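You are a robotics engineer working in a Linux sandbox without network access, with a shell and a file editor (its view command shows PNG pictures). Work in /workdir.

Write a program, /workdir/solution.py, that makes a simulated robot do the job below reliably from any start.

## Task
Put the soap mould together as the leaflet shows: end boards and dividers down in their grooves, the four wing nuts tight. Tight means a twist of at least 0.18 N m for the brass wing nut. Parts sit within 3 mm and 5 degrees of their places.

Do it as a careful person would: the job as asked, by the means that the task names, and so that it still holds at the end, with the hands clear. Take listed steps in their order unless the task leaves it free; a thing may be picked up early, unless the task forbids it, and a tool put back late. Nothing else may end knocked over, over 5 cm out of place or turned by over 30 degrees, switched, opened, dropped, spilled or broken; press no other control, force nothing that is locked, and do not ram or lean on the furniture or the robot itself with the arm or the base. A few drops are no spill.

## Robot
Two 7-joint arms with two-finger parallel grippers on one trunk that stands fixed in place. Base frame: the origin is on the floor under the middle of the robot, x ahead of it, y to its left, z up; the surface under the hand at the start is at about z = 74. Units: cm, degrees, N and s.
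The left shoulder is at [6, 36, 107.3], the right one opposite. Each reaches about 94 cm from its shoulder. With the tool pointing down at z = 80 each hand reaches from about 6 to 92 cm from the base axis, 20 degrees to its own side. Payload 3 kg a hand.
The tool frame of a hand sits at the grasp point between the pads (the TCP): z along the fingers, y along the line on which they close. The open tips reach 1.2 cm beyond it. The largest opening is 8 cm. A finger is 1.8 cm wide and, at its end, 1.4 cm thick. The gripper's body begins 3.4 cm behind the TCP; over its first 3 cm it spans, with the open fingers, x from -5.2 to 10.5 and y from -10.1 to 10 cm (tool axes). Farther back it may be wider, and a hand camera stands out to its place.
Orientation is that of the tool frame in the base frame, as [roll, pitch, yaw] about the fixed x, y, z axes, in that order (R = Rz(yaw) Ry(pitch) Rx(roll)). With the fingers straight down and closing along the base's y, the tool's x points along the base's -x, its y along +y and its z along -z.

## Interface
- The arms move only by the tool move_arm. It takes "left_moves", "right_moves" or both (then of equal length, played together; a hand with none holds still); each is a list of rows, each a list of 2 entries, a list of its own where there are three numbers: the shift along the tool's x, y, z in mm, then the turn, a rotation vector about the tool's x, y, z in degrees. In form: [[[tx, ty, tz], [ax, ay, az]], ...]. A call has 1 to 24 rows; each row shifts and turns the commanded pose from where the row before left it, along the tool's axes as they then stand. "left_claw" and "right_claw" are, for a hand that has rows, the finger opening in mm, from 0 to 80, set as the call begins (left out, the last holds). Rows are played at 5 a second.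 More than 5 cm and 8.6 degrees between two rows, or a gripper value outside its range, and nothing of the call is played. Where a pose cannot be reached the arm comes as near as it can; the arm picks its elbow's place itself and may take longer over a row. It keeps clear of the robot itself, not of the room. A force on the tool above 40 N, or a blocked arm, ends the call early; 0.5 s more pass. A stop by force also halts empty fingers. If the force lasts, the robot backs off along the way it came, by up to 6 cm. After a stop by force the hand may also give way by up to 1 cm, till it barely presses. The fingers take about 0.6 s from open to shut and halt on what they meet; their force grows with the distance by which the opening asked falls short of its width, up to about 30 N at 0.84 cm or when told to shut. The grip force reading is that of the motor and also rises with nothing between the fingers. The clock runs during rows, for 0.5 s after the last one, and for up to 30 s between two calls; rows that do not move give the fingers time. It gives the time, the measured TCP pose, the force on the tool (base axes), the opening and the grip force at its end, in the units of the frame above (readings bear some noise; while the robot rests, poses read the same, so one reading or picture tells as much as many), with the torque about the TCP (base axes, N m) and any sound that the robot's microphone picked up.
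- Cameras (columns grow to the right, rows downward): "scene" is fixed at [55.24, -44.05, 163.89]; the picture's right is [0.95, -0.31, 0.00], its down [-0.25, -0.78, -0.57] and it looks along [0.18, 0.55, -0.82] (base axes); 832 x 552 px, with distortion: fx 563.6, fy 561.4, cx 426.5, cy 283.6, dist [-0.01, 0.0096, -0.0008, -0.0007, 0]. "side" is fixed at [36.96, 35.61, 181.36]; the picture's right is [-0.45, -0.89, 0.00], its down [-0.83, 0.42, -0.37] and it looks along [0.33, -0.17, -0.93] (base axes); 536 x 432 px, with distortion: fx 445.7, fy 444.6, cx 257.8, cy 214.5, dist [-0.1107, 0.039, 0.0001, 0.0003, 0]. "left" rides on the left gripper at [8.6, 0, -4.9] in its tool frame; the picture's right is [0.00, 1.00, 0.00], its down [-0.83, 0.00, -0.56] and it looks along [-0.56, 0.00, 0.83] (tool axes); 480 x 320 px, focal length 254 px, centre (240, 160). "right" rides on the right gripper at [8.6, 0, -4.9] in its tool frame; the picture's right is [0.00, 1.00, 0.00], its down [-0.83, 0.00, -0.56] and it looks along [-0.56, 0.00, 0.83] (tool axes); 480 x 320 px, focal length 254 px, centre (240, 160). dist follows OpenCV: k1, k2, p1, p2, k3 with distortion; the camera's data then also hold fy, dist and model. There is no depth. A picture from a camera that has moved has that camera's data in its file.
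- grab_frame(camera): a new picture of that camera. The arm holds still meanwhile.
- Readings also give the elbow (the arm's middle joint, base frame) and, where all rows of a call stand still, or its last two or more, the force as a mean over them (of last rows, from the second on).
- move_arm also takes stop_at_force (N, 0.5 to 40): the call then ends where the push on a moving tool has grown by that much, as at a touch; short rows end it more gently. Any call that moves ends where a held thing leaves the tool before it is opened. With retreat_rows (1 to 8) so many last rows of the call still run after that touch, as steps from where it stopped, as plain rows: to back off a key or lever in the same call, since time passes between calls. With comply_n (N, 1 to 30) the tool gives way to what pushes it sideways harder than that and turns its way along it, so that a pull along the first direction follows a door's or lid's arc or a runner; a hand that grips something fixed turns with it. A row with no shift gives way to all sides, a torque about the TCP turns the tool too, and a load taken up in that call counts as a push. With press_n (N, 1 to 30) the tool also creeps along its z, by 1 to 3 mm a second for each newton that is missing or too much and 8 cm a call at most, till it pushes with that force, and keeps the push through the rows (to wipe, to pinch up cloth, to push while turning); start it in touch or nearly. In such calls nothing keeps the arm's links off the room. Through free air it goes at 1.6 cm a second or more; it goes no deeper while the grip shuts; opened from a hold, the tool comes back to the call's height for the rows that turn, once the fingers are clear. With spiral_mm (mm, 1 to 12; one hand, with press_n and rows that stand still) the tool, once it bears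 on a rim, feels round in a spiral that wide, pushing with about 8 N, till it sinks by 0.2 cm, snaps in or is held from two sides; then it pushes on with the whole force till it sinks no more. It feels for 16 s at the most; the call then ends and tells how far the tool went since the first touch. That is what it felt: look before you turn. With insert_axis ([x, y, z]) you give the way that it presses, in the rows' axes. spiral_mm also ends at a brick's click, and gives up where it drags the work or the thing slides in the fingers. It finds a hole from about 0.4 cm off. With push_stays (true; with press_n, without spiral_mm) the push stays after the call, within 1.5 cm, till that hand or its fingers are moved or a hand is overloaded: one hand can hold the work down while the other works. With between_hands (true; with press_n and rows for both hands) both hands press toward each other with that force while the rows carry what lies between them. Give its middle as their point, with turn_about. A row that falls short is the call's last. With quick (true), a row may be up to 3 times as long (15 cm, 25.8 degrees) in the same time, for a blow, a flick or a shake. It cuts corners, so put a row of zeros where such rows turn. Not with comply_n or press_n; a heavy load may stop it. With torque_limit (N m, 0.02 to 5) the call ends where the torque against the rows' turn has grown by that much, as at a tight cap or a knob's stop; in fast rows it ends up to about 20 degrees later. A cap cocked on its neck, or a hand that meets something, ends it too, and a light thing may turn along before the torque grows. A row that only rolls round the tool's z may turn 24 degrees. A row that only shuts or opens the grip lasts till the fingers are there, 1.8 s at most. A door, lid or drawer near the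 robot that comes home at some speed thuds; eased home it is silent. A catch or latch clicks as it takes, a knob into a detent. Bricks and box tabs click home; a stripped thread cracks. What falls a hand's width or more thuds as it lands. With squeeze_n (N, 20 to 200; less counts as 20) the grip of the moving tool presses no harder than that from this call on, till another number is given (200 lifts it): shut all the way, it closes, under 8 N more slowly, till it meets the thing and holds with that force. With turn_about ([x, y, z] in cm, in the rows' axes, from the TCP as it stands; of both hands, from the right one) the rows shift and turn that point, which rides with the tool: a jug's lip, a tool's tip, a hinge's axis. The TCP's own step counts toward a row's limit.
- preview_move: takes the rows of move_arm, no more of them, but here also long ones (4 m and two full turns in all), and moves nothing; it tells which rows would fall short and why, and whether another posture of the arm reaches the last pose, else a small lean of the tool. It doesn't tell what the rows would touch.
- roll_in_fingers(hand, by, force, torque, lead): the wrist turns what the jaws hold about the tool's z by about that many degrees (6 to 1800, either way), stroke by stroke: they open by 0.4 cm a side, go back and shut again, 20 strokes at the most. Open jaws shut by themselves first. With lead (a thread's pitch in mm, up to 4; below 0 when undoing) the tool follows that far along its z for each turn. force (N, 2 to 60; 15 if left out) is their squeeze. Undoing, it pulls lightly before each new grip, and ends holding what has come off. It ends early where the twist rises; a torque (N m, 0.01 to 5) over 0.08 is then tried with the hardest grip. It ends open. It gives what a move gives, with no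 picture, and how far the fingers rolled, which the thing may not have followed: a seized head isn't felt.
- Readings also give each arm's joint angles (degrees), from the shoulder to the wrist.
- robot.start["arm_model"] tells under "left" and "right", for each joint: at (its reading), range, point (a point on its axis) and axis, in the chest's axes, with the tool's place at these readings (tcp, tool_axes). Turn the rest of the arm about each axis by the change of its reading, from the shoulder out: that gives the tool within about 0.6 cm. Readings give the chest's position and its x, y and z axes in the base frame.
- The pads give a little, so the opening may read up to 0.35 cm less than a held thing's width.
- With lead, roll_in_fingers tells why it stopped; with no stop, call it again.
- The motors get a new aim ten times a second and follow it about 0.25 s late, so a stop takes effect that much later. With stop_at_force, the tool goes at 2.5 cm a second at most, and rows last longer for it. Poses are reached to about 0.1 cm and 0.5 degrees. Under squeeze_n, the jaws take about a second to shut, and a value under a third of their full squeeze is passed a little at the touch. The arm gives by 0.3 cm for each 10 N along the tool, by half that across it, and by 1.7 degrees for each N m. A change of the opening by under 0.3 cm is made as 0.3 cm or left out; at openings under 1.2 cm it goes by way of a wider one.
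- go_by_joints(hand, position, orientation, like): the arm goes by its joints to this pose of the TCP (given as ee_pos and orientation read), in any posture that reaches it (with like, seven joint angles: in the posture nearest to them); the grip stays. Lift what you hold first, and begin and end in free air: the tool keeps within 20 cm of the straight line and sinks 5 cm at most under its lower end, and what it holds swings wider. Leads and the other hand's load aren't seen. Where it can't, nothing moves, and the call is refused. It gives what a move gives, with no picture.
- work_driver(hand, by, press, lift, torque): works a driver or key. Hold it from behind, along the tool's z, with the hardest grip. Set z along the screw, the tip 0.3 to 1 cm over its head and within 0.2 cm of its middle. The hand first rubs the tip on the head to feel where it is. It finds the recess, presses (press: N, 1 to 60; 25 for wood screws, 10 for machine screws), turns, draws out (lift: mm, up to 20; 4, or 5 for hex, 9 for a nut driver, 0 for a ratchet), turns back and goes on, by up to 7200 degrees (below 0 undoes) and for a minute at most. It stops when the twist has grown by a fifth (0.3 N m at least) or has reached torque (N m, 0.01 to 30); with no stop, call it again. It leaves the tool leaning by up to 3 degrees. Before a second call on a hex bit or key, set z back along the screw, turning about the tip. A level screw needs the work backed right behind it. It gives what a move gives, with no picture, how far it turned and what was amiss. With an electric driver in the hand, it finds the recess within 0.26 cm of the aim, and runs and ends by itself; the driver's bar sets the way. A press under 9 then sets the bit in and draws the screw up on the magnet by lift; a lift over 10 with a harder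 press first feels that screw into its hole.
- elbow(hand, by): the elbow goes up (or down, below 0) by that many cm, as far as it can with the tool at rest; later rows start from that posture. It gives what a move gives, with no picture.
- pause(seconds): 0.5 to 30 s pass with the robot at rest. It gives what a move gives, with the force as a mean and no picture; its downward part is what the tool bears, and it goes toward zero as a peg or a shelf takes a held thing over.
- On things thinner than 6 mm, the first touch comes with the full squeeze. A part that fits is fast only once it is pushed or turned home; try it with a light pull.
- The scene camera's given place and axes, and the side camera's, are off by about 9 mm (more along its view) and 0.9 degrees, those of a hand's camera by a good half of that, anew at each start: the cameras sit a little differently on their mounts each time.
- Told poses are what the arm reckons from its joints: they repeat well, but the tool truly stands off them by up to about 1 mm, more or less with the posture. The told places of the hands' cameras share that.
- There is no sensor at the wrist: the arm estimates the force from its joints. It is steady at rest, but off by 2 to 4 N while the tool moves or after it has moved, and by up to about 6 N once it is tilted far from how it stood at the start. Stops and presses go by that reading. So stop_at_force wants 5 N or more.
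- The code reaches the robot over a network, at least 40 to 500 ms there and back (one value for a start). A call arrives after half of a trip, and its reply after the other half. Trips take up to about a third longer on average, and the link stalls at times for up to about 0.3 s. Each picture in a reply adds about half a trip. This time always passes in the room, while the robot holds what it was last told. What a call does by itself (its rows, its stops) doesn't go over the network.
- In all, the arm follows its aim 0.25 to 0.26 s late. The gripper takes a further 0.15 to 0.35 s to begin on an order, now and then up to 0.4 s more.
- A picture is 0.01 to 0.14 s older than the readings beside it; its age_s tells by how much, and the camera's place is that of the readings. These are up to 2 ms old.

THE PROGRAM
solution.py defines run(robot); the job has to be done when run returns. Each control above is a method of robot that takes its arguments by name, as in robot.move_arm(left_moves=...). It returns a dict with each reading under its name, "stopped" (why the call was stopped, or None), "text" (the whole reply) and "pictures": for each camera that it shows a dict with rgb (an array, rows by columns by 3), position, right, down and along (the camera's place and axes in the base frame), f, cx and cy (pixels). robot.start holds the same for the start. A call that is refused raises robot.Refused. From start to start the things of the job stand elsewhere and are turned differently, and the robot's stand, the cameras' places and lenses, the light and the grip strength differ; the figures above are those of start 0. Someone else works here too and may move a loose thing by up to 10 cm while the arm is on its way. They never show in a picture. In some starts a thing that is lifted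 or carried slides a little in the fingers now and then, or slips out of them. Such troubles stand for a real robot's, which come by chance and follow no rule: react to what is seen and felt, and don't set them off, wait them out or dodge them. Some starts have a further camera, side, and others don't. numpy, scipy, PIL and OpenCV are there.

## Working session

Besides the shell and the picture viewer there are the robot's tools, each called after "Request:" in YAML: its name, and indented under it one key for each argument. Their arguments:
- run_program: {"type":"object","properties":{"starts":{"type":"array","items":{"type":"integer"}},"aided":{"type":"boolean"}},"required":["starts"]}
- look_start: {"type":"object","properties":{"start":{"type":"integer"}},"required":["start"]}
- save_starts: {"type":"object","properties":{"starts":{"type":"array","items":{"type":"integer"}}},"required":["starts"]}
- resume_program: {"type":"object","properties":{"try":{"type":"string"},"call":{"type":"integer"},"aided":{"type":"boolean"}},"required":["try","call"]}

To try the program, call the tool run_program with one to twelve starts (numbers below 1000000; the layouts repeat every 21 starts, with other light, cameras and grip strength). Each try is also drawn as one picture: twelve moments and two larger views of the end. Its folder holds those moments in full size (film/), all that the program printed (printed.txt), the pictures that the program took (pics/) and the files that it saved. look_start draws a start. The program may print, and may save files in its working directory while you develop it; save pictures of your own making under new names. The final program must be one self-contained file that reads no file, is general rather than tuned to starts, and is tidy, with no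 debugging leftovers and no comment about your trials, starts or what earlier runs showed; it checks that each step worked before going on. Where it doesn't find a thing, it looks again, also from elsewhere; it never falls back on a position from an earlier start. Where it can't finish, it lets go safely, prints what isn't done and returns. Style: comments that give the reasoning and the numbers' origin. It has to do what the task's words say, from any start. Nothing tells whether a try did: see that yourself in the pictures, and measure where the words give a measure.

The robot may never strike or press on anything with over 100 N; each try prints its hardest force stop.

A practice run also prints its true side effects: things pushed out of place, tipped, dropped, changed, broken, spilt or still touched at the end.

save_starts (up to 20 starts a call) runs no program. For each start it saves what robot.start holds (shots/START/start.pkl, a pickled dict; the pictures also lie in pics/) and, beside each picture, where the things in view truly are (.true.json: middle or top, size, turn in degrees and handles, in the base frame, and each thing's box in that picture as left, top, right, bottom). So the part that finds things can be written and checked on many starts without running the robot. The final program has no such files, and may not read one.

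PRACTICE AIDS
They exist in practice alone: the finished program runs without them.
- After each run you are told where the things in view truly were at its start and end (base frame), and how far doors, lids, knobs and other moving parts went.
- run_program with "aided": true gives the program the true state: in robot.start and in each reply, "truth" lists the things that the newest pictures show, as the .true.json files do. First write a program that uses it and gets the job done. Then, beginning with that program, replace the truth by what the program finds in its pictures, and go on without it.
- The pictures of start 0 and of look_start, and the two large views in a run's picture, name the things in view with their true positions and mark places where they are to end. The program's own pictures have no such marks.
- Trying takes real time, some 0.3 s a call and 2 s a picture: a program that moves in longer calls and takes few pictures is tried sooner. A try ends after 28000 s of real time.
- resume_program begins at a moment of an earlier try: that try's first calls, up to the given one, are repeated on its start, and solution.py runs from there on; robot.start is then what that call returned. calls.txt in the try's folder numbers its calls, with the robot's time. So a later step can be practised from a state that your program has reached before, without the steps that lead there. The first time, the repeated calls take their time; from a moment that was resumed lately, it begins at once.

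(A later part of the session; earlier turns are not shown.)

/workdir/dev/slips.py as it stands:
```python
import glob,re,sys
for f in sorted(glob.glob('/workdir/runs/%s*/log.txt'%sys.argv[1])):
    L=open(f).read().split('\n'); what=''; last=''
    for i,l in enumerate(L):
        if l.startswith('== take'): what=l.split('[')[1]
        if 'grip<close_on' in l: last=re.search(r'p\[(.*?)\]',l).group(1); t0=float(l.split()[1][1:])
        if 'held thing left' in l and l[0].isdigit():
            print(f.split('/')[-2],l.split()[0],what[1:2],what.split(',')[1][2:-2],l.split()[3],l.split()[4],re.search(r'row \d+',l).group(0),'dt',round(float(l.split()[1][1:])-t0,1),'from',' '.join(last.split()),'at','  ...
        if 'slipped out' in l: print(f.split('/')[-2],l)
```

Request:
run_program:
  starts: [1034,1035,1036,1037,1038,1039,1040,1041,1042,1043,1044,1045]

```text
start 1034: the program ran to its end; ended at 1352 s after 685 calls; force stops 0; side effects: none; picture: runs/066_start1034/film.png
truly, at the start (base frame, cm): mould base middle [78.8, 3.8, 77.8], turned 17.0 degrees; mould side middle [88.8, 34.5, 76.6], turned -173.0 degrees; mould side middle [74.9, 45.0, 76.6], turned -161.0 degrees; end board middle [78.8, -25.5, 77.4], turned -122.0 degrees; mould divider middle [76.6, -28.9, 78.3], turned -122.0 degrees; mould divider middle [74.5, -32.3, 78.3], turned -122.0 degrees; mould divider middle [72.4, -35.7, 78.3], turned -122.0 degrees; mould divider middle [70.2, -39.0, 78.3], turned -122.0 degrees; end board middle [68.1, -42.4, 77.4], turned -122.0 degrees; brass wing nut middle [60.6, 21.9, 74.6], turned 161.0 degrees; brass wing nut middle [88.2, 18.3, 74.6], turned 90.0 degrees; brass wing nut middle [68.0, 24.5, 74.6], turned -2.0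 degrees; brass wing nut middle [75.4, 22.8, 74.6], turned 70.0 degrees; slotted block middle [73.4, -34.0, 75.2], turned -122.0 degrees
truly, at the end (base frame, cm): mould base middle [63.9, 4.7, 77.8], turned 88.0 degrees; mould side middle [59.2, 4.9, 78.4], turned -92.0 degrees; mould side middle [68.6, 4.6, 78.4], turned 88.0 degrees; end board middle [64.2, 15.0, 78.4], turned -92.0 degrees; mould divider middle [64.0, 10.7, 79.3], turned -92.0 degrees; mould divider middle [64.0, 6.7, 79.3], turned -92.0 degrees; mould divider middle [63.8, 2.7, 79.3], turned -91.0 degrees; mould divider middle [63.7, -1.3, 79.3], turned -92.0 degrees; end board middle [63.6, -5.5, 78.4], turned -92.0 degrees; brass wing nut middle [69.0, 17.4, 82.0], turned 75.0 degrees; brass wing nut middle [58.8, -7.9, 82.0], turned 51.0 degrees; brass wing nut middle [68.2, -8.2, 82.0], turned -123.0 degrees; brass wing nut middle [59.6, 17.7, 82.0], turned -99.0 degrees; slotted block middle [73.4, -34.0, 75.2], turned -122.0 degrees
The mould is together. (685)

start 1035: the program ran to its end; ended at 1622 s after 868 calls; force stops 0; side effects: none; picture: runs/066_start1035/film.png
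truly, at the start (base frame, cm): mould base middle [85.4, 9.0, 77.8], turned -4.0 degrees; mould side middle [82.1, 37.8, 76.6], turned -169.0 degrees; mould side middle [73.5, 52.5, 76.6], turned 180.0 degrees; end board middle [75.1, -12.6, 77.4], turned -67.0 degrees; mould divider middle [76.7, -16.3, 78.3], turned -67.0 degrees; mould divider middle [78.2, -20.0, 78.3], turned -67.0 degrees; mould divider middle [79.8, -23.6, 78.3], turned -67.0 degrees; mould divider middle [81.4, -27.3, 78.3], turned -67.0 degrees; end board middle [83.0, -31.0, 77.4], turned -67.0 degrees; brass wing nut middle [77.5, -4.7, 74.6], turned 23.0 degrees; brass wing nut middle [72.9, 26.1, 74.6], turned 92.0 degrees; brass wing nut middle [82.0, 62.1, 74.6], turned 65.0 degrees; brass wing nut middle [68.6, 46.3, 74.6], turned -47.0 degrees; slotted block middle [79.0, -21.8, 75.2], turned -67.0 degrees
truly, at the end (base frame, cm): mould base middle [64.3, 4.5, 77.8], turned 91.0 degrees; mould side middle [59.6, 4.4, 78.4], turned -89.0 degrees; mould side middle [69.0, 4.5, 78.4], turned 91.0 degrees; end board middle [64.6, -5.9, 78.4], turned 91.0 degrees; mould divider middle [64.5, -1.6, 79.3], turned 90.0 degrees; mould divider middle [64.4, 2.5, 79.3], turned 91.0 degrees; mould divider middle [64.3, 6.4, 79.3], turned 91.0 degrees; mould divider middle [64.3, 10.4, 79.3], turned 91.0 degrees; end board middle [64.2, 14.7, 78.4], turned 91.0 degrees; brass wing nut middle [69.3, -8.2, 82.0], turned -112.0 degrees; brass wing nut middle [59.4, 17.2, 82.0], turned 75.0 degrees; brass wing nut middle [68.8, 17.3, 82.0], turned 79.0 degrees; brass wing nut middle [59.9, -8.4, 82.0], turned -123.0 degrees
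Looking again: the base is not where it was. (164)
Looking again: the right arm did not get to [63.9 14.6 88.2]: stopped in row 6 (right hand): the held thing left the tool; the commanded pose is now the measured one. (248)
The mould is together. (868)

start 1036: the program ran to its end; ended at 1583 s after 725 calls; force stops 1, the hardest at 40 N; side effects: none; picture: runs/066_start1036/film.png
truly, at the start (base frame, cm): mould base middle [73.0, 7.9, 77.8], turned 92.0 degrees; mould side middle [78.0, 37.0, 76.6], turned 8.0 degrees; mould side middle [77.6, 55.5, 76.6], turned 149.0 degrees; end board middle [66.4, -16.6, 77.4], turned -89.0 degrees; mould divider middle [66.5, -20.6, 78.3], turned -89.0 degrees; mould divider middle [66.5, -24.6, 78.3], turned -89.0 degrees; mould divider middle [66.6, -28.6, 78.3], turned -89.0 degrees; mould divider middle [66.6, -32.6, 78.3], turned -89.0 degrees; end board middle [66.7, -36.6, 77.4], turned -89.0 degrees; brass wing nut middle [90.4, 14.4, 74.6], turned -149.0 degrees; brass wing nut middle [87.2, 26.7, 74.6], turned -94.0 degrees; brass wing nut middle [71.4, 25.5, 74.6], turned 0.0 degrees; brass wing nut middle [76.8, 28.5, 74.6], turned -141.0 degrees; slotted block middle [66.6, -26.6, 75.2], turned -89.0 degrees
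truly, at the end (base frame, cm): mould base middle [63.4, 8.1, 77.8], turned 101.0 degrees; mould side middle [58.8, 7.2, 78.4], turned -79.0 degrees; mould side middle [68.0, 9.0, 78.4], turned 101.0 degrees; end board middle [61.4, 18.2, 78.4], turned -79.0 degrees; mould divider middle [62.3, 14.0, 79.3], turned -79.0 degrees; mould divider middle [63.1, 10.1, 79.3], turned -79.0 degrees; mould divider middle [63.8, 6.1, 79.3], turned -79.0 degrees; mould divider middle [64.6, 2.2, 79.3], turned -79.0 degrees; end board middle [65.3, -2.0, 78.4], turned -79.0 degrees; brass wing nut middle [61.3, -5.4, 82.0], turned 62.0 degrees; brass wing nut middle [70.5, -3.5, 82.0], turned -102.0 degrees; brass wing nut middle [65.5, 21.6, 82.0], turned 94.0 degrees; brass wing nut middle [56.3, 19.8, 82.0], turned -101.0 degrees; slotted block middle [66.6, -26.6, 75.2], turned -89.0 degrees
The mould is together. (725)

start 1037: the program ran to its end; ended at 1471 s after 709 calls; force stops 0; side effects: none; picture: runs/066_start1037/film.png
truly, at the start (base frame, cm): mould base middle [89.0, 12.7, 77.8], turned 94.0 degrees; mould side middle [76.3, 43.8, 76.6], turned 11.0 degrees; mould side middle [72.5, 57.9, 76.6], turned 8.0 degrees; end board middle [80.1, -16.6, 77.4], turned -84.0 degrees; mould divider middle [80.5, -20.5, 78.3], turned -84.0 degrees; mould divider middle [81.0, -24.5, 78.3], turned -84.0 degrees; mould divider middle [81.4, -28.5, 78.3], turned -84.0 degrees; mould divider middle [81.8, -32.5, 78.3], turned -84.0 degrees; end board middle [82.3, -36.4, 77.4], turned -84.0 degrees; brass wing nut middle [62.1, 16.7, 74.6], turned -58.0 degrees; brass wing nut middle [77.3, 34.9, 74.6], turned 149.0 degrees; brass wing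 nut middle [77.3, 51.3, 74.6], turned 8.0 degrees; brass wing nut middle [66.0, 23.4, 74.6], turned -3.0 degrees; slotted block middle [81.2, -26.5, 75.2], turned -84.0 degrees
truly, at the end (base frame, cm): mould base middle [61.7, 5.8, 77.8], turned 93.0 degrees; mould side middle [57.0, 5.6, 78.4], turned -87.0 degrees; mould side middle [66.4, 6.1, 78.4], turned 93.0 degrees; end board middle [61.2, 16.1, 78.4], turned -87.0 degrees; mould divider middle [61.4, 11.8, 79.3], turned -87.0 degrees; mould divider middle [61.6, 7.9, 79.3], turned -87.0 degrees; mould divider middle [61.8, 3.9, 79.3], turned -87.0 degrees; mould divider middle [61.9, -0.2, 79.3], turned -87.0 degrees; end board middle [62.2, -4.5, 78.4], turned -87.0 degrees; brass wing nut middle [67.0, -6.8, 82.0], turned 71.0 degrees; brass wing nut middle [65.9, 18.8, 82.0], turned 82.0 degrees; brass wing nut middle [57.6, -7.2, 82.0], turned -118.0 degrees; brass wing nut middle [56.5, 18.4, 82.0], turned -98.0 degrees; slotted block middle [81.2, -26.5, 75.2], turned -84.0 degrees
The mould is together. (709)

start 1038: the program ran to its end; ended at 1402 s after 720 calls; force stops 0; side effects: none; picture: runs/066_start1038/film.png
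truly, at the start (base frame, cm): mould base middle [81.7, 8.4, 77.8], turned -176.0 degrees; mould side middle [80.9, 36.8, 76.6], turned -2.0 degrees; mould side middle [71.4, 43.8, 76.6], turned 2.0 degrees; end board middle [79.8, -18.1, 77.4], turned -84.0 degrees; mould divider middle [80.2, -22.1, 78.3], turned -84.0 degrees; mould divider middle [80.6, -26.1, 78.3], turned -84.0 degrees; mould divider middle [81.0, -30.1, 78.3], turned -84.0 degrees; mould divider middle [81.4, -34.0, 78.3], turned -84.0 degrees; end board middle [81.8, -38.0, 77.4], turned -84.0 degrees; brass wing nut middle [67.8, -4.8, 74.6], turned 46.0 degrees; brass wing nut middle [84.0, 22.7, 74.6], turned 100.0 degrees; brass wing nut middle [71.4, 49.3, 74.6], turned -167.0 degrees; brass wing nut middle [61.2, 21.5, 74.6], turned -76.0 degrees; slotted block middle [80.8, -28.1, 75.2], turned -84.0 degrees
truly, at the end (base frame, cm): mould base middle [61.0, 7.0, 77.8], turned -91.0 degrees; mould side middle [56.3, 7.0, 78.4], turned -91.0 degrees; mould side middle [65.7, 6.9, 78.4], turned 89.0 degrees; end board middle [61.1, 17.2, 78.4], turned -91.0 degrees; mould divider middle [61.1, 12.9, 79.3], turned -91.0 degrees; mould divider middle [61.1, 9.0, 79.3], turned -91.0 degrees; mould divider middle [61.0, 4.9, 79.3], turned -91.0 degrees; mould divider middle [60.9, 0.9, 79.3], turned -91.0 degrees; end board middle [61.0, -3.3, 78.4], turned -91.0 degrees; brass wing nut middle [56.5, 19.8, 82.0], turned -95.0 degrees; brass wing nut middle [65.9, 19.7, 82.0], turned -98.0 degrees; brass wing nut middle [65.6, -5.9, 82.0], turned -113.0 degrees; brass wing nut middle [56.2, -5.8, 82.0], turned 63.0 degrees; slotted block middle [80.8, -28.1, 75.2], turned -84.0 degrees
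Looking again: the wing nut is not where it was. (302)
The mould is together. (720)

start 1039: the program ran to its end; ended at 1894 s after 895 calls; force stops 0; side effects: none; picture: runs/066_start1039/film.png
truly, at the start (base frame, cm): mould base middle [76.8, 13.6, 77.8], turned -92.0 degrees; mould side middle [71.9, 48.0, 76.6], turned -1.0 degrees; mould side middle [65.1, 66.3, 76.6], turned -111.0 degrees; end board middle [79.9, -8.8, 77.4], turned -93.0 degrees; mould divider middle [79.7, -12.8, 78.3], turned -93.0 degrees; mould divider middle [79.5, -16.8, 78.3], turned -93.0 degrees; mould divider middle [79.3, -20.8, 78.3], turned -93.0 degrees; mould divider middle [79.0, -24.8, 78.3], turned -93.0 degrees; end board middle [78.8, -28.8, 77.4], turned -93.0 degrees; brass wing nut middle [61.3, 26.1, 74.6], turned 23.0 degrees; brass wing nut middle [76.2, 40.1, 74.6], turned 110.0 degrees; brass wing nut middle [83.6, 32.9, 74.6], turned -4.0 degrees; brass wing nut middle [90.9, 25.0, 74.6], turned 40.0 degrees; slotted block middle [79.4, -18.8, 75.2], turned -93.0 degrees
truly, at the end (base frame, cm): mould base middle [61.8, 3.5, 77.8], turned -92.0 degrees; mould side middle [57.1, 3.8, 78.4], turned -93.0 degrees; mould side middle [66.5, 3.4, 78.4], turned 87.0 degrees; end board middle [62.2, 13.8, 78.4], turned -93.0 degrees; mould divider middle [62.1, 9.6, 79.3], turned -93.0 degrees; mould divider middle [61.9, 5.6, 79.3], turned -93.0 degrees; mould divider middle [61.7, 1.6, 79.3], turned -93.0 degrees; mould divider middle [61.5, -2.4, 79.3], turned -93.0 degrees; end board middle [61.3, -6.8, 78.4], turned -93.0 degrees; brass wing nut middle [65.9, -9.5, 82.0], turned 64.0 degrees; brass wing nut middle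 [67.1, 16.1, 82.0], turned -93.0 degrees; brass wing nut middle [57.7, 16.5, 82.0], turned -95.0 degrees; brass wing nut middle [56.6, -9.0, 82.0], turned -133.0 degrees
Looking again: the left arm did not get to [70.4 31.9 77.5]: stopped in row 14 (left hand): the held thing left the tool; the commanded pose is now the measured one. (445)
Looking again: the left arm did not get to [72.  32.  77.6]: stopped in row 17 (left hand): the held thing left the tool; the commanded pose is now the measured one. (613)
Looking again: the left arm did not get to [56.5 -9.1 86. ]: stopped in row 10 (left hand): the held thing left the tool; the commanded pose is now the measured one. (723)
The mould is together. (895)

start 1040: the program ran to its end; ended at 2655 s after 1341 calls; force stops 0; side effects: none; picture: runs/066_start1040/film.png
truly, at the start (base frame, cm): mould base middle [75.0, 1.0, 77.8], turned -90.0 degrees; mould side middle [75.6, 31.0, 76.6], turned 3.0 degrees; mould side middle [72.4, 44.6, 76.6], turned 179.0 degrees; end board middle [80.5, -19.3, 77.4], turned -81.0 degrees; mould divider middle [81.1, -23.2, 78.3], turned -81.0 degrees; mould divider middle [81.8, -27.2, 78.3], turned -81.0 degrees; mould divider middle [82.4, -31.1, 78.3], turned -81.0 degrees; mould divider middle [83.0, -35.1, 78.3], turned -81.0 degrees; end board middle [83.7, -39.0, 77.4], turned -81.0 degrees; brass wing nut middle [75.5, 22.0, 74.6], turned -40.0 degrees; brass wing nut middle [89.0, 22.6, 74.6], turned 174.0 degrees; brass wing nut middle [87.4, -5.0, 74.6], turned -9.0 degrees; brass wing nut middle [58.8, 5.3, 74.6], turned -176.0 degrees; slotted block middle [82.1, -29.2, 75.2], turned -81.0 degrees
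truly, at the end (base frame, cm): mould base middle [62.2, 21.8, 77.8], turned -87.0 degrees; mould side middle [57.5, 21.5, 78.4], turned -87.0 degrees; mould side middle [66.9, 22.0, 78.4], turned 93.0 degrees; end board middle [61.6, 32.0, 78.4], turned -87.0 degrees; mould divider middle [61.9, 27.7, 79.3], turned -87.0 degrees; mould divider middle [62.4, 19.8, 79.3], turned -87.0 degrees; mould divider middle [62.1, 23.7, 79.3], turned -87.0 degrees; mould divider middle [62.5, 15.8, 79.3], turned -87.0 degrees; end board middle [62.8, 11.5, 78.4], turned -87.0 degrees; brass wing nut middle [67.6, 9.3, 82.0], turned -110.0 degrees; brass wing nut middle [56.9, 34.3, 82.0], turned 87.0 degrees; brass wing nut middle [58.2, 8.8, 82.0], turned 73.0 degrees; brass wing nut middle [66.2, 34.8, 82.0], turned -90.0 degrees; slotted block middle [82.1, -29.3, 75.2], turned -81.0 degrees
Looking again: the left arm did not get to [69.5 30.  78.1]: stopped in row 9 (left hand): the held thing left the tool; the commanded pose is now the measured one. (75)
Looking again: the left arm did not get to [66.8  3.5 88.5]: stopped in row 4 (left hand): the held thing left the tool; the commanded pose is now the measured one. (155)
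Looking again: the left arm did not get to [64.2 40.4 93.4]: stopped in row 5 (left hand): the held thing left the tool; the commanded pose is now the measured one. (209)
Looking again: the side is not where it was. (256)
Looking again: the right arm did not get to [62.1  1.6 89.5]: stopped in row 11 (right hand): the held thing left the tool; the commanded pose is now the measured one. (424)
Looking again: the right hand met something at [ 71.6 -19.9  75.6]. (512)
Looking again: the left arm did not get to [55.8 21.5 86. ]: stopped in row 14 (left hand): the held thing left the tool; the commanded pose is now the measured one. (743)
Looking again: the left arm did not get to [55.8 21.6 85.9]: stopped in row 8 (left hand): the held thing left the tool; the commanded pose is now the measured one. (810)
Looking again: the left arm did not get to [76.  33.1 78.1]: stopped in row 4 (left hand): the held thing left the tool; the commanded pose is now the measured one. (980)
Looking again: the left arm did not get to [76.  32.9 77.7]: stopped in row 9 (left hand): the held thing left the tool; the commanded pose is now the measured one. (1031)
The mould is together. (1341)

start 1041: the program ran to its end; ended at 1649 s after 890 calls; force stops 1, the hardest at 40 N; side effects: none; picture: runs/066_start1041/film.png
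truly, at the start (base frame, cm): mould base middle [77.4, 4.0, 77.8], turned -166.0 degrees; mould side middle [74.6, 37.7, 76.6], turned -5.0 degrees; mould side middle [69.4, 52.3, 76.6], turned 41.0 degrees; end board middle [66.2, -11.4, 77.4], turned -86.0 degrees; mould divider middle [66.5, -15.4, 78.3], turned -86.0 degrees; mould divider middle [66.8, -19.4, 78.3], turned -86.0 degrees; mould divider middle [67.1, -23.4, 78.3], turned -86.0 degrees; mould divider middle [67.4, -27.4, 78.3], turned -86.0 degrees; end board middle [67.7, -31.3, 77.4], turned -86.0 degrees; brass wing nut middle [77.2, 18.7, 74.6], turned -78.0 degrees; brass wing nut middle [71.9, 18.2, 74.6], turned -64.0 degrees; brass wing nut middle [82.9, 20.5, 74.6], turned 139.0 degrees; brass wing nut middle [83.3, 29.1, 74.6], turned -79.0 degrees; slotted block middle [66.9, -21.4, 75.2], turned -86.0 degrees
truly, at the end (base frame, cm): mould base middle [62.1, 44.2, 77.8], turned 92.0 degrees; mould side middle [66.8, 44.4, 78.4], turned 92.0 degrees; mould side middle [57.4, 44.1, 78.4], turned -88.0 degrees; end board middle [62.5, 34.0, 78.4], turned 92.0 degrees; mould divider middle [62.4, 38.2, 79.3], turned 92.0 degrees; mould divider middle [62.2, 42.3, 79.3], turned 92.0 degrees; mould divider middle [62.1, 46.2, 79.3], turned 91.0 degrees; mould divider middle [61.9, 50.3, 79.3], turned 92.0 degrees; end board middle [61.8, 54.5, 78.4], turned 92.0 degrees; brass wing nut middle [57.0, 56.9, 82.0], turned -120.0 degrees; brass wing nut middle [57.8, 31.3, 82.0], turned 99.0 degrees; brass wing nut middle [66.4, 57.2, 82.0], turned 77.0 degrees; brass wing nut middle [67.2, 31.6, 82.0], turned 62.0 degrees; slotted block middle [66.9, -21.4, 75.2], turned -86.0 degrees
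Looking again: the left arm did not get to [76.  27.  78.1]: stopped in row 10 (left hand): the held thing left the tool; the commanded pose is now the measured one. (284)
Looking again: the fingers missed the wing nut. (376)
Looking again: the left arm did not get to [72.  38.  77.3]: stopped in row 11 (left hand): the held thing left the tool; the commanded pose is now the measured one. (499)
The mould is together. (890)

start 1042: the program ran to its end; ended at 1756 s after 855 calls; force stops 0; side effects: none; picture: runs/066_start1042/film.png
truly, at the start (base frame, cm): mould base middle [73.0, -4.9, 77.8], turned 174.0 degrees; mould side middle [74.0, 34.5, 76.6], turned 0.0 degrees; mould side middle [70.0, 43.5, 76.6], turned 180.0 degrees; end board middle [81.6, -19.7, 77.4], turned -96.0 degrees; mould divider middle [81.2, -23.7, 78.3], turned -96.0 degrees; mould divider middle [80.7, -27.7, 78.3], turned -96.0 degrees; mould divider middle [80.3, -31.6, 78.3], turned -96.0 degrees; mould divider middle [79.8, -35.6, 78.3], turned -96.0 degrees; end board middle [79.4, -39.6, 77.4], turned -96.0 degrees; brass wing nut middle [64.2, 20.9, 74.6], turned 153.0 degrees; brass wing nut middle [79.4, 28.8, 74.6], turned 155.0 degrees; brass wing nut middle [89.4, 7.3, 74.6], turned -116.0 degrees; brass wing nut middle [69.6, 10.0, 74.6], turned 134.0 degrees; slotted block middle [80.5, -29.6, 75.2], turned -96.0 degrees
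truly, at the end (base frame, cm): mould base middle [61.7, 5.3, 77.8], turned 96.0 degrees; mould side middle [66.4, 5.9, 78.4], turned 96.0 degrees; mould side middle [57.0, 4.8, 78.4], turned -84.0 degrees; end board middle [60.6, 15.6, 78.4], turned -84.0 degrees; mould divider middle [61.0, 11.3, 79.3], turned -84.0 degrees; mould divider middle [61.5, 7.3, 79.3], turned 97.0 degrees; mould divider middle [61.9, 3.4, 79.3], turned 96.0 degrees; mould divider middle [62.3, -0.6, 79.3], turned 96.0 degrees; end board middle [62.8, -4.9, 78.4], turned 96.0 degrees; brass wing nut middle [55.7, 17.6, 82.0], turned 79.0 degrees; brass wing nut middle [58.4, -7.9, 82.0], turned 47.0 degrees; brass wing nut middle [67.7, -6.9, 82.0], turned -112.0 degrees; brass wing nut middle [65.1, 18.5, 82.0], turned -95.0 degrees; slotted block middle [80.5, -29.6, 75.2], turned -96.0 degrees
Looking again: the left arm did not get to [73.6 -0.3 88.3]: stopped in row 4 (left hand): the held thing left the tool; the commanded pose is now the measured one. (49)
Looking again: the left arm did not get to [78.  27.  78.1]: stopped in row 7 (left hand): the held thing left the tool; the commanded pose is now the measured one. (503)
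Looking again: the left arm did not get to [66.5 34.9 78.1]: stopped in row 4 (left hand): the held thing left the tool; the commanded pose is now the measured one. (579)
The mould is together. (855)

start 1043: the program ran to its end; ended at 1238 s after 668 calls; force stops 0; side effects: none; picture: runs/066_start1043/film.png
truly, at the start (base frame, cm): mould base middle [76.7, 3.2, 77.8], turned -179.0 degrees; mould side middle [91.3, 43.3, 76.6], turned 21.0 degrees; mould side middle [64.3, 42.7, 76.6], turned 92.0 degrees; end board middle [77.7, -15.5, 77.4], turned -73.0 degrees; mould divider middle [78.9, -19.3, 78.3], turned -73.0 degrees; mould divider middle [80.1, -23.1, 78.3], turned -73.0 degrees; mould divider middle [81.3, -26.9, 78.3], turned -73.0 degrees; mould divider middle [82.5, -30.7, 78.3], turned -73.0 degrees; end board middle [83.7, -34.6, 77.4], turned -73.0 degrees; brass wing nut middle [79.6, 19.9, 74.6], turned 179.0 degrees; brass wing nut middle [66.0, 25.3, 74.6], turned 174.0 degrees; brass wing nut middle [89.9, 31.6, 74.6], turned 3.0 degrees; brass wing nut middle [84.6, 27.2, 74.6], turned 91.0 degrees
truly, at the end (base frame, cm): mould base middle [62.3, 3.6, 77.8], turned -94.0 degrees; mould side middle [67.0, 3.3, 78.4], turned 86.0 degrees; mould side middle [57.6, 4.0, 78.4], turned -94.0 degrees; end board middle [63.1, 14.0, 78.4], turned -94.0 degrees; mould divider middle [62.6, 9.6, 79.3], turned -94.0 degrees; mould divider middle [62.5, 5.6, 79.3], turned -94.0 degrees; mould divider middle [62.2, 1.7, 79.3], turned -94.0 degrees; mould divider middle [61.9, -2.3, 79.3], turned -94.0 degrees; end board middle [61.6, -6.6, 78.4], turned -94.0 degrees; brass wing nut middle [58.4, 16.7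, 82.0], turned -109.0 degrees; brass wing nut middle [56.7, -8.8, 82.0], turned -132.0 degrees; brass wing nut middle [66.1, -9.5, 82.0], turned -143.0 degrees; brass wing nut middle [67.8, 16.1, 82.0], turned 77.0 degrees; slotted block middle [80.7, -25.0, 75.2], turned -73.0 degrees
The mould is together. (668)

start 1044: the program ran to its end; ended at 1403 s after 697 calls; force stops 0; side effects: none; picture: runs/066_start1044/film.png
truly, at the start (base frame, cm): mould base middle [73.8, 2.2, 77.8], turned -31.0 degrees; mould side middle [74.0, 39.5, 76.6], turned 0.0 degrees; mould side middle [64.5, 53.7, 76.6], turned -135.0 degrees; end board middle [69.4, -20.9, 77.4], turned -74.0 degrees; mould divider middle [70.5, -24.8, 78.3], turned -74.0 degrees; mould divider middle [71.7, -28.6, 78.3], turned -74.0 degrees; mould divider middle [72.8, -32.4, 78.3], turned -74.0 degrees; mould divider middle [73.9, -36.3, 78.3], turned -74.0 degrees; end board middle [75.1, -40.1, 77.4], turned -74.0 degrees; brass wing nut middle [89.5, 28.8, 74.6], turned -134.0 degrees; brass wing nut middle [71.3, 28.4, 74.6], turned 39.0 degrees; brass wing nut middle [64.5, 35.7, 74.6], turned 163.0 degrees; brass wing nut middle [76.9, 22.1, 74.6], turned -149.0 degrees; slotted block middle [72.2, -30.5, 75.2], turned -74.0 degrees
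truly, at the end (base frame, cm): mould base middle [61.7, 3.2, 77.8], turned -85.0 degrees; mould side middle [57.0, 2.8, 78.4], turned -85.0 degrees; mould side middle [66.3, 3.6, 78.4], turned 95.0 degrees; end board middle [60.8, 13.4, 78.4], turned -85.0 degrees; mould divider middle [61.2, 9.2, 79.3], turned -85.0 degrees; mould divider middle [61.5, 5.2, 79.3], turned -85.0 degrees; mould divider middle [61.8, 1.2, 79.3], turned -84.0 degrees; mould divider middle [62.2, -2.8, 79.3], turned -85.0 degrees; end board middle [62.6, -7.0, 78.4], turned -85.0 degrees; brass wing nut middle [67.5, -9.1, 82.0], turned -140.0 degrees; brass wing nut middle [65.2, 16.4, 82.0], turned -93.0 degrees; brass wing nut middle [55.9, 15.6, 82.0], turned -105.0 degrees; brass wing nut middle [58.1, -9.9, 82.0], turned -122.0 degrees; slotted block middle [72.2, -30.5, 75.2], turned -74.0 degrees
Looking again: the left arm did not get to [61.  30.  78.1]: stopped in row 4 (left hand): the held thing left the tool; the commanded pose is now the measured one. (441)
The mould is together. (697)

start 1045: the program ran to its end; ended at 1680 s after 950 calls; force stops 0; side effects: none; picture: runs/066_start1045/film.png
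truly, at the start (base frame, cm): mould base middle [76.2, 2.7, 77.8], turned 10.0 degrees; mould side middle [84.6, 34.7, 76.6], turned -13.0 degrees; mould side middle [74.0, 42.5, 76.6], turned 0.0 degrees; end board middle [61.1, -13.9, 77.4], turned -66.0 degrees; mould divider middle [62.7, -17.6, 78.3], turned -66.0 degrees; mould divider middle [64.4, -21.2, 78.3], turned -66.0 degrees; mould divider middle [66.0, -24.8, 78.3], turned -66.0 degrees; mould divider middle [67.7, -28.5, 78.3], turned -66.0 degrees; end board middle [69.3, -32.1, 77.4], turned -66.0 degrees; brass wing nut middle [82.2, 47.9, 74.6], turned -75.0 degrees; brass wing nut middle [84.6, 16.3, 74.6], turned 62.0 degrees; brass wing nut middle [61.7, 16.5, 74.6], turned 55.0 degrees; brass wing nut middle [79.4, 24.3, 74.6], turned 99.0 degrees; slotted block middle [65.2, -23.0, 75.2], turned -66.0 degrees
truly, at the end (base frame, cm): mould base middle [64.1, 10.5, 77.8], turned -76.0 degrees; mould side middle [68.6, 11.7, 78.4], turned 104.0 degrees; mould side middle [59.5, 9.4, 78.4], turned -76.0 degrees; end board middle [66.6, 0.6, 78.4], turned 105.0 degrees; mould divider middle [65.6, 4.8, 79.3], turned 105.0 degrees; mould divider middle [64.6, 8.7, 79.3], turned 104.0 degrees; mould divider middle [63.6, 12.5, 79.3], turned 104.0 degrees; mould divider middle [62.5, 16.4, 79.3], turned 104.0 degrees; end board middle [61.5, 20.6, 78.4], turned 104.0 degrees; brass wing nut middle [62.6, -3.0, 82.0], turned -112.0 degrees; brass wing nut middle [56.4, 21.8, 82.0], turned 78.0 degrees; brass wing nut middle [71.8, -0.7, 82.0], turned 76.0 degrees; brass wing nut middle [65.5, 24.1, 82.0], turned 87.0 degrees; slotted block middle [65.0, -22.6, 75.2], turned -65.0 degrees
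Looking again: the right arm did not get to [64.2  8.8 89.5]: stopped in row 4 (right hand): the held thing left the tool; the commanded pose is now the measured one. (216)
Looking again: the left arm did not get to [70.5 32.9 78.1]: stopped in row 4 (left hand): the held thing left the tool; the commanded pose is now the measured one. (347)
Looking again: the left arm did not get to [72.  -0.9 86. ]: stopped in row 13 (left hand): the held thing left the tool; the commanded pose is now the measured one. (651)
Looking again: the left arm did not get to [62.5 -3.2 86. ]: stopped in row 7 (left hand): the held thing left the tool; the commanded pose is now the measured one. (798)
The mould is together. (950)
```

```bash
cd /workdir
ls runs/066_start1036 | grep -v '^v_\|^fit_\|^state_\|^survey_' ; for d in runs/066_*; do echo $d $(grep "twist.*False" $d/log.txt | awk '{print substr($2,1,4)}'); done; grep -h "STOP" runs/066_*/log.txt | grep -v "screw<screw_down" | grep -v "travel<" | cut -c1-230
```

```text
calls.txt
film
film.png
log.txt
pics
printed.txt
solution.py
runs/066_start1034 0.68 0.56 0.94 0.27 1.1
runs/066_start1035 0.75 -0.0 -0.0 0.73 0.48 0.57
runs/066_start1036 0.48 0.73 0.41 0.55
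runs/066_start1037 0.59 0.53 0.37 0.51
runs/066_start1038 0.58 0.6 0.5 0.46
runs/066_start1039 0.31 0.54 0.62 0.84
runs/066_start1040 0.60 0.66 0.49 0.47
runs/066_start1041 0.51 0.73 0.45 0.37
runs/066_start1042 0.43 0.73 0.42 0.55
runs/066_start1043 0.65 0.64 0.79 0.73
runs/066_start1044 -0.0 0.49 0.0 0.29 0.63 1.02 0.57
runs/066_start1045 0.51 0.78 0.55 0.55
82 t162.2 l slide<g n8 p[64.13  6.45 80.31] e[2.8  1.82 0.01] F[-1.1 -2.6  0.1] Tz0.07 o2.38 q[18,40,10,103,-10,38,-54] STOP stopped in row 7 (left hand): the force on the tool passed its limit a
73 t117.5 l grip<close_on n7 p[72.34 18.36 76.26] e[-0.02  0.04  0.16] F[-0.8 -0.1  0.3] Tz0.0 o0.97 q[13,49,3,92,-3,39,-46] STOP stopped in row 1 (left hand): the force on the tool passed its limit a
192 t351.5 l move<insert n15 p[65.64 -3.25 80.33] e[-0.01 -0.    0.28] F[ 0.7 -1.3 -2.9] Tz-0.07 o2.42 q[18,51,19,84,-20,48,10] STOP stopped in row 15 (left hand): the force on the tool changed by as muc
231 t415.6 r move<insert n13 p[59.6   6.15 80.76] e[0.07 0.04 0.19] F[-0.3 -0.4  0.8] Tz0.2 o0.94 q[23,45,18,94,-18,43,-187] STOP stopped in row 13 (right hand): the force on the tool changed by as mu
94 t160.7 l move<insert n15 p[66.6   3.49 80.27] e[ 0.08 -0.    0.2 ] F[-0.2 -0.8  0.8] Tz-0.02 o2.4 q[21,45,8,93,-9,42,-50] STOP stopped in row 15 (left hand): the force on the tool changed by as muc
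```

```bash
cd /workdir; python3 dev/slips.py 066 | cut -c1-200
```

```text
066_start1035 248 r end board travel<over_mould n33 row 6 dt 2.0 from 83.06 -30.92 79.67 at 82.1 -28.52 89.
066_start1039 445 l wing nut travel<put_down n19 row 14 dt 4.1 from 61.52 25.76 75.48 at 70.4 31.98 85.98
066_start1039 613 l wing nut travel<put_down n21 row 17 dt 5.0 from 91.05 24.83 75.96 at 75.99 30.57 86.64
066_start1039 723 l wing nut travel<over_mould n28 row 10 dt 3.3 from 79.95 24.02 75.78 at 74.81 16.97 86.22
066_start1040 75 l wing nut travel<put_down n23 row 9 dt 3.0 from 58.8 4.85 76.21 at 62.23 12.79 86.28
066_start1040 155 l side travel<over_mould n20 row 4 dt 1.9 from 72.35 44.59 78.55 at 72.29 44.55 86.37
066_start1040 209 l side travel<put_down n30 row 5 dt 2.1 from 72.29 40.88 75.73 at 72.32 40.85 85.2
066_start1040 424 r divider travel<over_mould n16 row 11 dt 3.2 from 82.44 -31.26 81.14 at 66.8 -6.22 90.52
066_start1040 743 l wing nut travel<over_mould n30 row 14 dt 3.8 from 76.02 32.45 75.77 at 67.97 28.05 86.18
066_start1040 810 l wing nut travel<over_mould n14 row 8 dt 2.7 from 76.4 32.85 75.73 at 66.66 27.49 86.15
066_start1040 980 l wing nut travel<put_down n33 row 4 dt 1.8 from 76.17 32.61 75.69 at 76.17 32.6 83.6
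066_start1040 1031 l wing nut travel<put_down n30 row 9 dt 2.8 from 76.16 32.38 75.56 at 76.11 32.43 89.52
066_start1041 284 l wing nut travel<put_down n45 row 10 dt 8.2 from 70.6 37.97 75.59 at 74.62 29.93 88.61
066_start1041 499 l wing nut travel<put_down n38 row 11 dt 8.4 from 77.34 18.65 75.36 at 71.89 38.03 82.12
066_start1042 49 l side travel<over_mould n32 row 4 dt 1.9 from 74.01 34.63 78.53 at 73.97 34.61 85.2
066_start1042 503 l wing nut travel<put_down n31 row 7 dt 7.8 from 78.03 26.46 75.66 at 78.03 27.04 90.25
066_start1042 579 l wing nut travel<put_down n6 row 4 dt 11.7 from 66.17 34.11 75.69 at 66.51 34.81 81.04
066_start1044 441 l wing nut travel<put_down n20 row 4 dt 1.8 from 89.29 29.11 75.71 at 89.27 29.21 82.96
066_start1045 216 r divider travel<over_mould n28 row 4 dt 1.2 from 65.96 -24.87 81.07 at 65.98 -24.79 88.59
066_start1045 347 l wing nut travel<put_down n31 row 4 dt 1.5 from 70.17 32.3 75.58 at 70.16 32.2 84.25
066_start1045 651 l wing nut travel<over_mould n30 row 13 dt 3.2 from 80.25 25.29 75.74 at 77.51 16.62 85.95
066_start1045 798 l wing nut travel<over_mould n16 row 7 dt 2.5 from 79.4 25.15 75.73 at 76.13 19.48 86.2
```

```bash
cd /workdir; for s in 1039:0.31 1034:0.27 1044:0.29; do d=runs/066_start${s%:*}; echo "== $d"; grep -n -B9 -A7 "twist ${s#*:}.*False" $d/log.txt | cut -c1-140 | sed 's/ e\[[^]]*\]//; s/^[0-9]*[-:]//' ; done
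```

```text
== runs/066_start1039
325 t606.5 l screw<screw_down n23 p[67.11 18.11 82.4 ] F[ 2.4  1.4 -0.2] Tz0.05 o1.43 q[-34,57,58,103,-59,56,-188]
326 t609.3 l grip<screw_down n4 p[67.14 18.1  82.46] F[ 2.4  1.  -0.9] Tz0.0 o5.01 q[-34,57,58,103,-59,56,-188]
    twist 0.05 True
327 t611.9 l roll<screw_down n9 p[67.14 18.06 82.51] F[ 1.7  1.1 -1. ] Tz-0.01 o5.01 q[-15,41,33,106,-32,43,-22]
328 t614.5 l grip<screw_down n5 p[67.16 18.07 82.48] F[ 1.7  0.5 -1.1] Tz0.0 o1.4 q[-15,41,33,106,-32,43,-22]
329 t617.6 l screw<screw_down n23 p[67.11 18.04 82.57] F[ 1.8  0.2 -1.5] Tz0.04 o1.29 q[-21,45,41,105,-40,46,-69] S
330 t618.7 l screw<screw_down n1 p[67.12 18.06 82.57] F[ 0.1  1.5 -2.5] Tz0.43 o1.32 q[-22,45,42,104,-40,47,-74]
331 t619.7 l screw<screw_down n1 p[67.12 18.06 82.58] F[ 1.1 -0.8 -1.5] Tz0.5 o1.32 q[-22,46,42,104,-41,47,-79]
332 t621.8 l grip<screw_down n4 p[67.11 18.06 82.58] F[ 2.1 -0.5 -1.2] Tz0.19 o5.01 q[-22,45,42,105,-42,47,-80]
    twist 0.31 False
333 t623.4 l move<screw_down n4 p[67.1  18.07 89.56] F[ 0.7 -1.5 -2.4] Tz0.09 o5.01 q[-26,38,47,105,-36,52,-84]
    fit wing nut  share 0.99 [67.2  18.16 81.13] r[ -0.16  -0.05 -93.7 ] d[0.06 0.14 0.13] [-0.12  0.09 13.2 ]
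== move_nut 334 t=623.4 ['wing nut']
== move_nut 334 t=623.4 ['wing nut']
== take 334 t=623.4 ['left', 'wing nut']
335 t634.5 l park<use n18 p[61.9  55.96 99.97] F[-0.7  1.6 -1.1] Tz0.12 o5.01 q[-50,14,32,114,-9,54,-13]
336 t638.3 l travel<close_on n15 p[83.58 32.57 81.36] F[ 0.7  1.3 -0.6] Tz-0.11 o4.73 q[-5,62,12,59,-13,59,94]
== runs/066_start1034
629 t1249.1 l grip<screw_down n5 p[58.77 -7.92 82.56] F[-1.7  2.2  0.3] Tz0.09 o1.41 q[11,49,34,92,-34,50,-22]
630 t1254.4 l screw<screw_down n23 p[58.76 -7.88 82.51] F[-2.9  1.2  1.8] Tz-0.02 o1.41 q[-4,63,58,90,-59,62,-191]
631 t1256.2 l grip<screw_down n4 p[58.76 -7.88 82.51] F[-2.9  1.5  1.5] Tz-0.01 o5.02 q[-4,63,58,90,-59,62,-191]
    twist -0.01 True
632 t1258.7 l roll<screw_down n9 p[58.79 -7.96 82.56] F[-2.2  1.3  2. ] Tz-0.03 o5.02 q[11,49,35,92,-34,50,-22]
633 t1261.4 l grip<screw_down n5 p[58.79 -7.94 82.54] F[-2.9  1.4  2.1] Tz-0.04 o1.41 q[11,49,35,92,-34,50,-22]
634 t1264.0 l screw<screw_down n23 p[58.74 -7.95 82.65] F[-2.7  1.6  0.8] Tz0.2 o1.29 q[5,53,43,91,-43,54,-76] STOP st
635 t1264.9 l screw<screw_down n1 p[58.75 -7.94 82.65] F[-2.6  1.2  1. ] Tz0.5 o1.29 q[5,53,43,91,-43,54,-80]
636 t1267.0 l grip<screw_down n4 p[58.75 -7.94 82.65] F[-2.5  1.8  0.8] Tz0.23 o5.02 q[5,54,44,91,-43,54,-81]
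    twist 0.27 False
637 t1268.1 l roll<screw_down n2 p[58.7  -7.96 82.6 ] F[-1.8  1.2  1.4] Tz0.18 o5.02 q[6,52,41,91,-41,53,-67]
638 t1270.6 l grip<screw_down n5 p[58.7  -7.98 82.6 ] F[-4.6  2.2  1.8] Tz0.13 o1.33 q[6,52,41,91,-41,53,-67]
639 t1272.1 l screw<screw_down n17 p[58.73 -7.93 82.65] F[-3.   1.2  0.5] Tz-0.07 o1.29 q[5,53,43,91,-43,54,-84] ST
640 t1272.9 l screw<screw_down n1 p[58.74 -7.92 82.67] F[-1.4  0.   1.4] Tz0.51 o1.33 q[4,54,44,91,-44,54,-89]
641 t1273.8 l screw<screw_down n1 p[58.75 -7.91 82.67] F[-2.6  1.1  2. ] Tz1.03 o1.33 q[4,54,44,91,-45,54,-94]
642 t1275.7 l grip<screw_down n4 p[58.71 -7.95 82.67] F[-2.6  1.4  1.8] Tz-0.07 o5.05 q[4,54,45,91,-45,55,-96]
    twist 1.1 False
== runs/066_start1044
418 t791.8 l grip<screw_down n4 p[56.03 15.57 82.54] F[ 0.7 -0.3  2. ] Tz-0.16 o5.02 q[-31,37,51,126,-48,40,-189]
    twist 0.15 True
419 t794.3 l roll<screw_down n9 p[56.03 15.54 82.55] F[2.1 0.8 2.6] Tz-0.22 o5.02 q[1,24,20,128,-16,30,-29]
420 t796.8 l grip<screw_down n5 p[56.01 15.55 82.53] F[1.  0.3 2.4] Tz-0.22 o1.33 q[1,24,20,128,-16,30,-29]
421 t799.7 l screw<screw_down n22 p[56.01 15.55 82.54] F[1.8 0.4 2.3] Tz0.03 o1.33 q[-6,26,27,128,-23,31,-65] STOP 
422 t800.6 l screw<screw_down n1 p[56.01 15.55 82.56] F[ 0.5 -0.8  1.5] Tz0.07 o1.34 q[-7,26,28,128,-24,31,-70]
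423 t801.6 l screw<screw_down n1 p[56.01 15.55 82.56] F[ 2.5 -0.4  2.2] Tz0.18 o1.34 q[-8,26,29,128,-25,31,-75]
424 t802.5 l screw<screw_down n1 p[56.01 15.55 82.56] F[ 2.4 -1.1  1.6] Tz0.29 o1.36 q[-9,27,30,128,-26,31,-80]
425 t804.4 l grip<screw_down n4 p[56.01 15.55 82.55] F[ 2.5 -0.8  1.2] Tz0.0 o4.96 q[-10,27,30,128,-26,31,-81]
    twist 0.29 False
426 t805.6 l roll<screw_down n2 p[56.04 15.57 82.56] F[ 2.1 -0.5  1.8] Tz0.07 o4.96 q[-7,26,27,128,-24,31,-68]
427 t807.9 l grip<screw_down n5 p[56.03 15.59 82.54] F[1.7 0.  1.6] Tz0.05 o1.37 q[-7,26,27,128,-24,31,-68]
428 t809.5 l screw<screw_down n17 p[56.04 15.55 82.59] F[3.2 0.2 1.8] Tz0.03 o1.32 q[-11,27,31,128,-28,32,-88] STOP st
429 t810.4 l screw<screw_down n1 p[56.03 15.55 82.59] F[1.3 0.5 1.8] Tz0.58 o1.42 q[-12,27,32,128,-28,32,-92]
430 t812.3 l grip<screw_down n4 p[56.03 15.54 82.59] F[1.7 0.4 2.1] Tz-0.05 o5.02 q[-12,27,32,128,-29,32,-94]
    twist 0.63 False
431 t813.9 l move<screw_down n4 p[56.04 15.61 89.6 ] F[ 1.4 -1.4  1.2] Tz-0.14 o5.02 q[-18,18,40,129,-19,39,-100]
```

```bash
cd /workdir; dev/lg 066_start1036 72 88 190; echo; dev/lg 066_start1041 68 76 190
```

```text
72 t140.5 l m<lower n6 p[62.17 34.42 75.49] e[-0.03 0.07 0.02] F[0.7 -1.1 -0.3] Tz0.18 o3.73
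74 t143.1 l grip<release n4 p[62.17 34.49 75.48] e[-0.03 0.13 0.01] F[0.6 -1. -0.2] Tz0.18 o4.83
75 t144.8 l m<release n4 p[62.2 34.44 82.46] e[-0. 0.08 -0.01] F[-0.1 -1. 0.] Tz0.11 o4.83
 fit wing nut share 0.97 [61.52 33.39 75.03] r[64.38 -17.48 -26.92] d[0.1 -0.01 0.01] [-0. 0. 5.62]
 fit wing nut share 0.61 [61.51 33.43 74.76] r[46.94 114.04 111.16] d[0.14 0.1 -0.01] [0. 0. 3.26]
 fit wing nut share 0.57 [61.54 33.41 74.77] r[17.33 114.44 99.27] d[0.17 0.07 -0.01] [-0. -0. 6.78]
 fit wing nut share 0.41 [62.11 34.37 76.03] r[0. -0. -32.16] d[0.12 0.19 -0.02] [0. -0. 3.84]
 fit wing nut share 0.60 [61.83 34. 74.] r[0. 0. 147.35] d[-0.16 -0.18 -0.] [0. 0. 3.35]
== slide 76 t=144.8 ['left']
77 t153.0 l t<close_on n22 p[68.39 7.83 86.29] e[0.05 0.2 -0.01] F[1.4 0.3 0.1] Tz0.16 o3.23
 fit base+1 share 1.00 [73.03 7.81 73.99] r[0. 0. 92.4] d[-0. -0.02 -0.01] [0. 0. -0.02]
79 t154.7 l m<close_on n1 p[68.29 7.58 84.27] e[-0.04 -0.04 -0.02] F[1.1 0.1 -0.1] Tz-0.05 o3.23
80 t157.3 l m<lower n9 p[68.3 7.54 80.29] e[-0.03 -0.08 -0.] F[1.2 -0.6 0.] Tz0.06 o3.23
81 t160.0 l grip<close_on n6 p[68.32 7.57 80.33] e[-0.02 -0.05 0.04] F[2.6 0.1 0.] Tz-0.1 o2.38
82 t162.2 l slide<g n8 p[64.13 6.45 80.31] e[2.8 1.82 0.01] F[-1.1 -2.6 0.1] Tz0.07 o2.38 STOP row 7 (left hand): the force on the tool passed its limit a
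83 t164.1 l grip<slide n4 p[64.19 6.49 80.34] e[0.06 0.04 0.03] F[1.5 0.2 0.9] Tz0.04 o3.18
84 t165.8 l m<slide n4 p[64.19 6.59 88.32] e[0.06 0.14 0.01] F[1.3 -1.3 -0.6] Tz-0.02 o3.18
 fit base+1 share 1.00 [68.73 6.88 73.96] r[0. 0. 92.87] d[-0.12 0.19 -0.04] [0. 0. 0.07]
== slide 85 t=165.8 ['left']
86 t169.6 l t<close_on n2 p[64.05 6.67 86.31] e[0.01 0.02 0.05] F[0.6 -0.3 -0.2] Tz0.03 o3.18
 fit base+1 share 1.00 [68.72 6.91 73.95] r[0. 0. 92.88] d[-0.01 0.02 -0.01] [0. 0. 0.01]
88 t171.2 l m<close_on n1 p[64.06 6.61 84.31] e[0.04 -0.06 0.07] F[1.4 -0.7 -0.1] Tz-0.13 o3.18

== move_nut 68 t=105.6 ['wing nut']
== take 68 t=105.6 ['left', 'wing nut']
69 t112.6 l t<close_on n17 p[72.41 18.33 82.22] e[0.04 0.01 0.09] F[0.5 2.1 -0.5] Tz0.05 o3.31
 fit wing nut share 0.94 [72.76 18.54 75.07] r[40.28 66.44 102.3] d[-0.01 0.01 -0.02] [-0. -0. 0.86]
71 t113.6 l m<close_on n1 p[72.37 18.3 80.22] e[0.01 -0.02 0.11] F[0.1 0.7 -2.1] Tz-0.05 o3.31
72 t116.0 l m<lower n9 p[72.35 18.36 76.15] e[-0.01 0.04 0.04] F[0.3 1.2 -1.] Tz0.07 o3.31
73 t117.5 l grip<close_on n7 p[72.34 18.36 76.26] e[-0.02 0.04 0.16] F[-0.8 -0.1 0.3] Tz0.0 o0.97 STOP row 1 (left hand): the force on the tool passed its limit a
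74 t119.7 l grip<close_on n6 p[72.33 18.34 76.25] e[-0.01 -0.02 -0.01] F[-1.2 1.1 1.8] Tz-0.01 o0.94
 fit wing nut held share 0.38 [-0.31 0.45 1.55] r[1.77 -97.9 150.16] d[-0.33 0.01 0.43] [-0. 1.27 -0.01]
```

```bash
cd /workdir/runs/066_start1036; ls v_007* v_008* | grep png; ls film; sed -n 80,88p calls.txt | cut -c1-260; python3 -c "
import cv2,numpy as np
a=[cv2.imread(f) for f in ['v_0078.png','v_0085.png']]
cv2.imwrite('/tmp/a.png',np.hstack(a))"
```

```text
v_0071.png
v_0076.png
v_0078.png
v_0085.png
v_0087.png
00_0s.png
01_54s.png
02_102s.png
03_162s.png
04_254s.png
05_395s.png
06_550s.png
07_753s.png
08_930s.png
09_1147s.png
10_1343s.png
11_1583s.png
80 157.3 s move_arm
81 160.0 s move_arm
82 162.2 s move_arm
83 164.1 s move_arm
84 165.8 s move_arm
85 166.1 s grab_frame
86 169.6 s move_arm
87 169.9 s grab_frame
88 171.2 s move_arm
```

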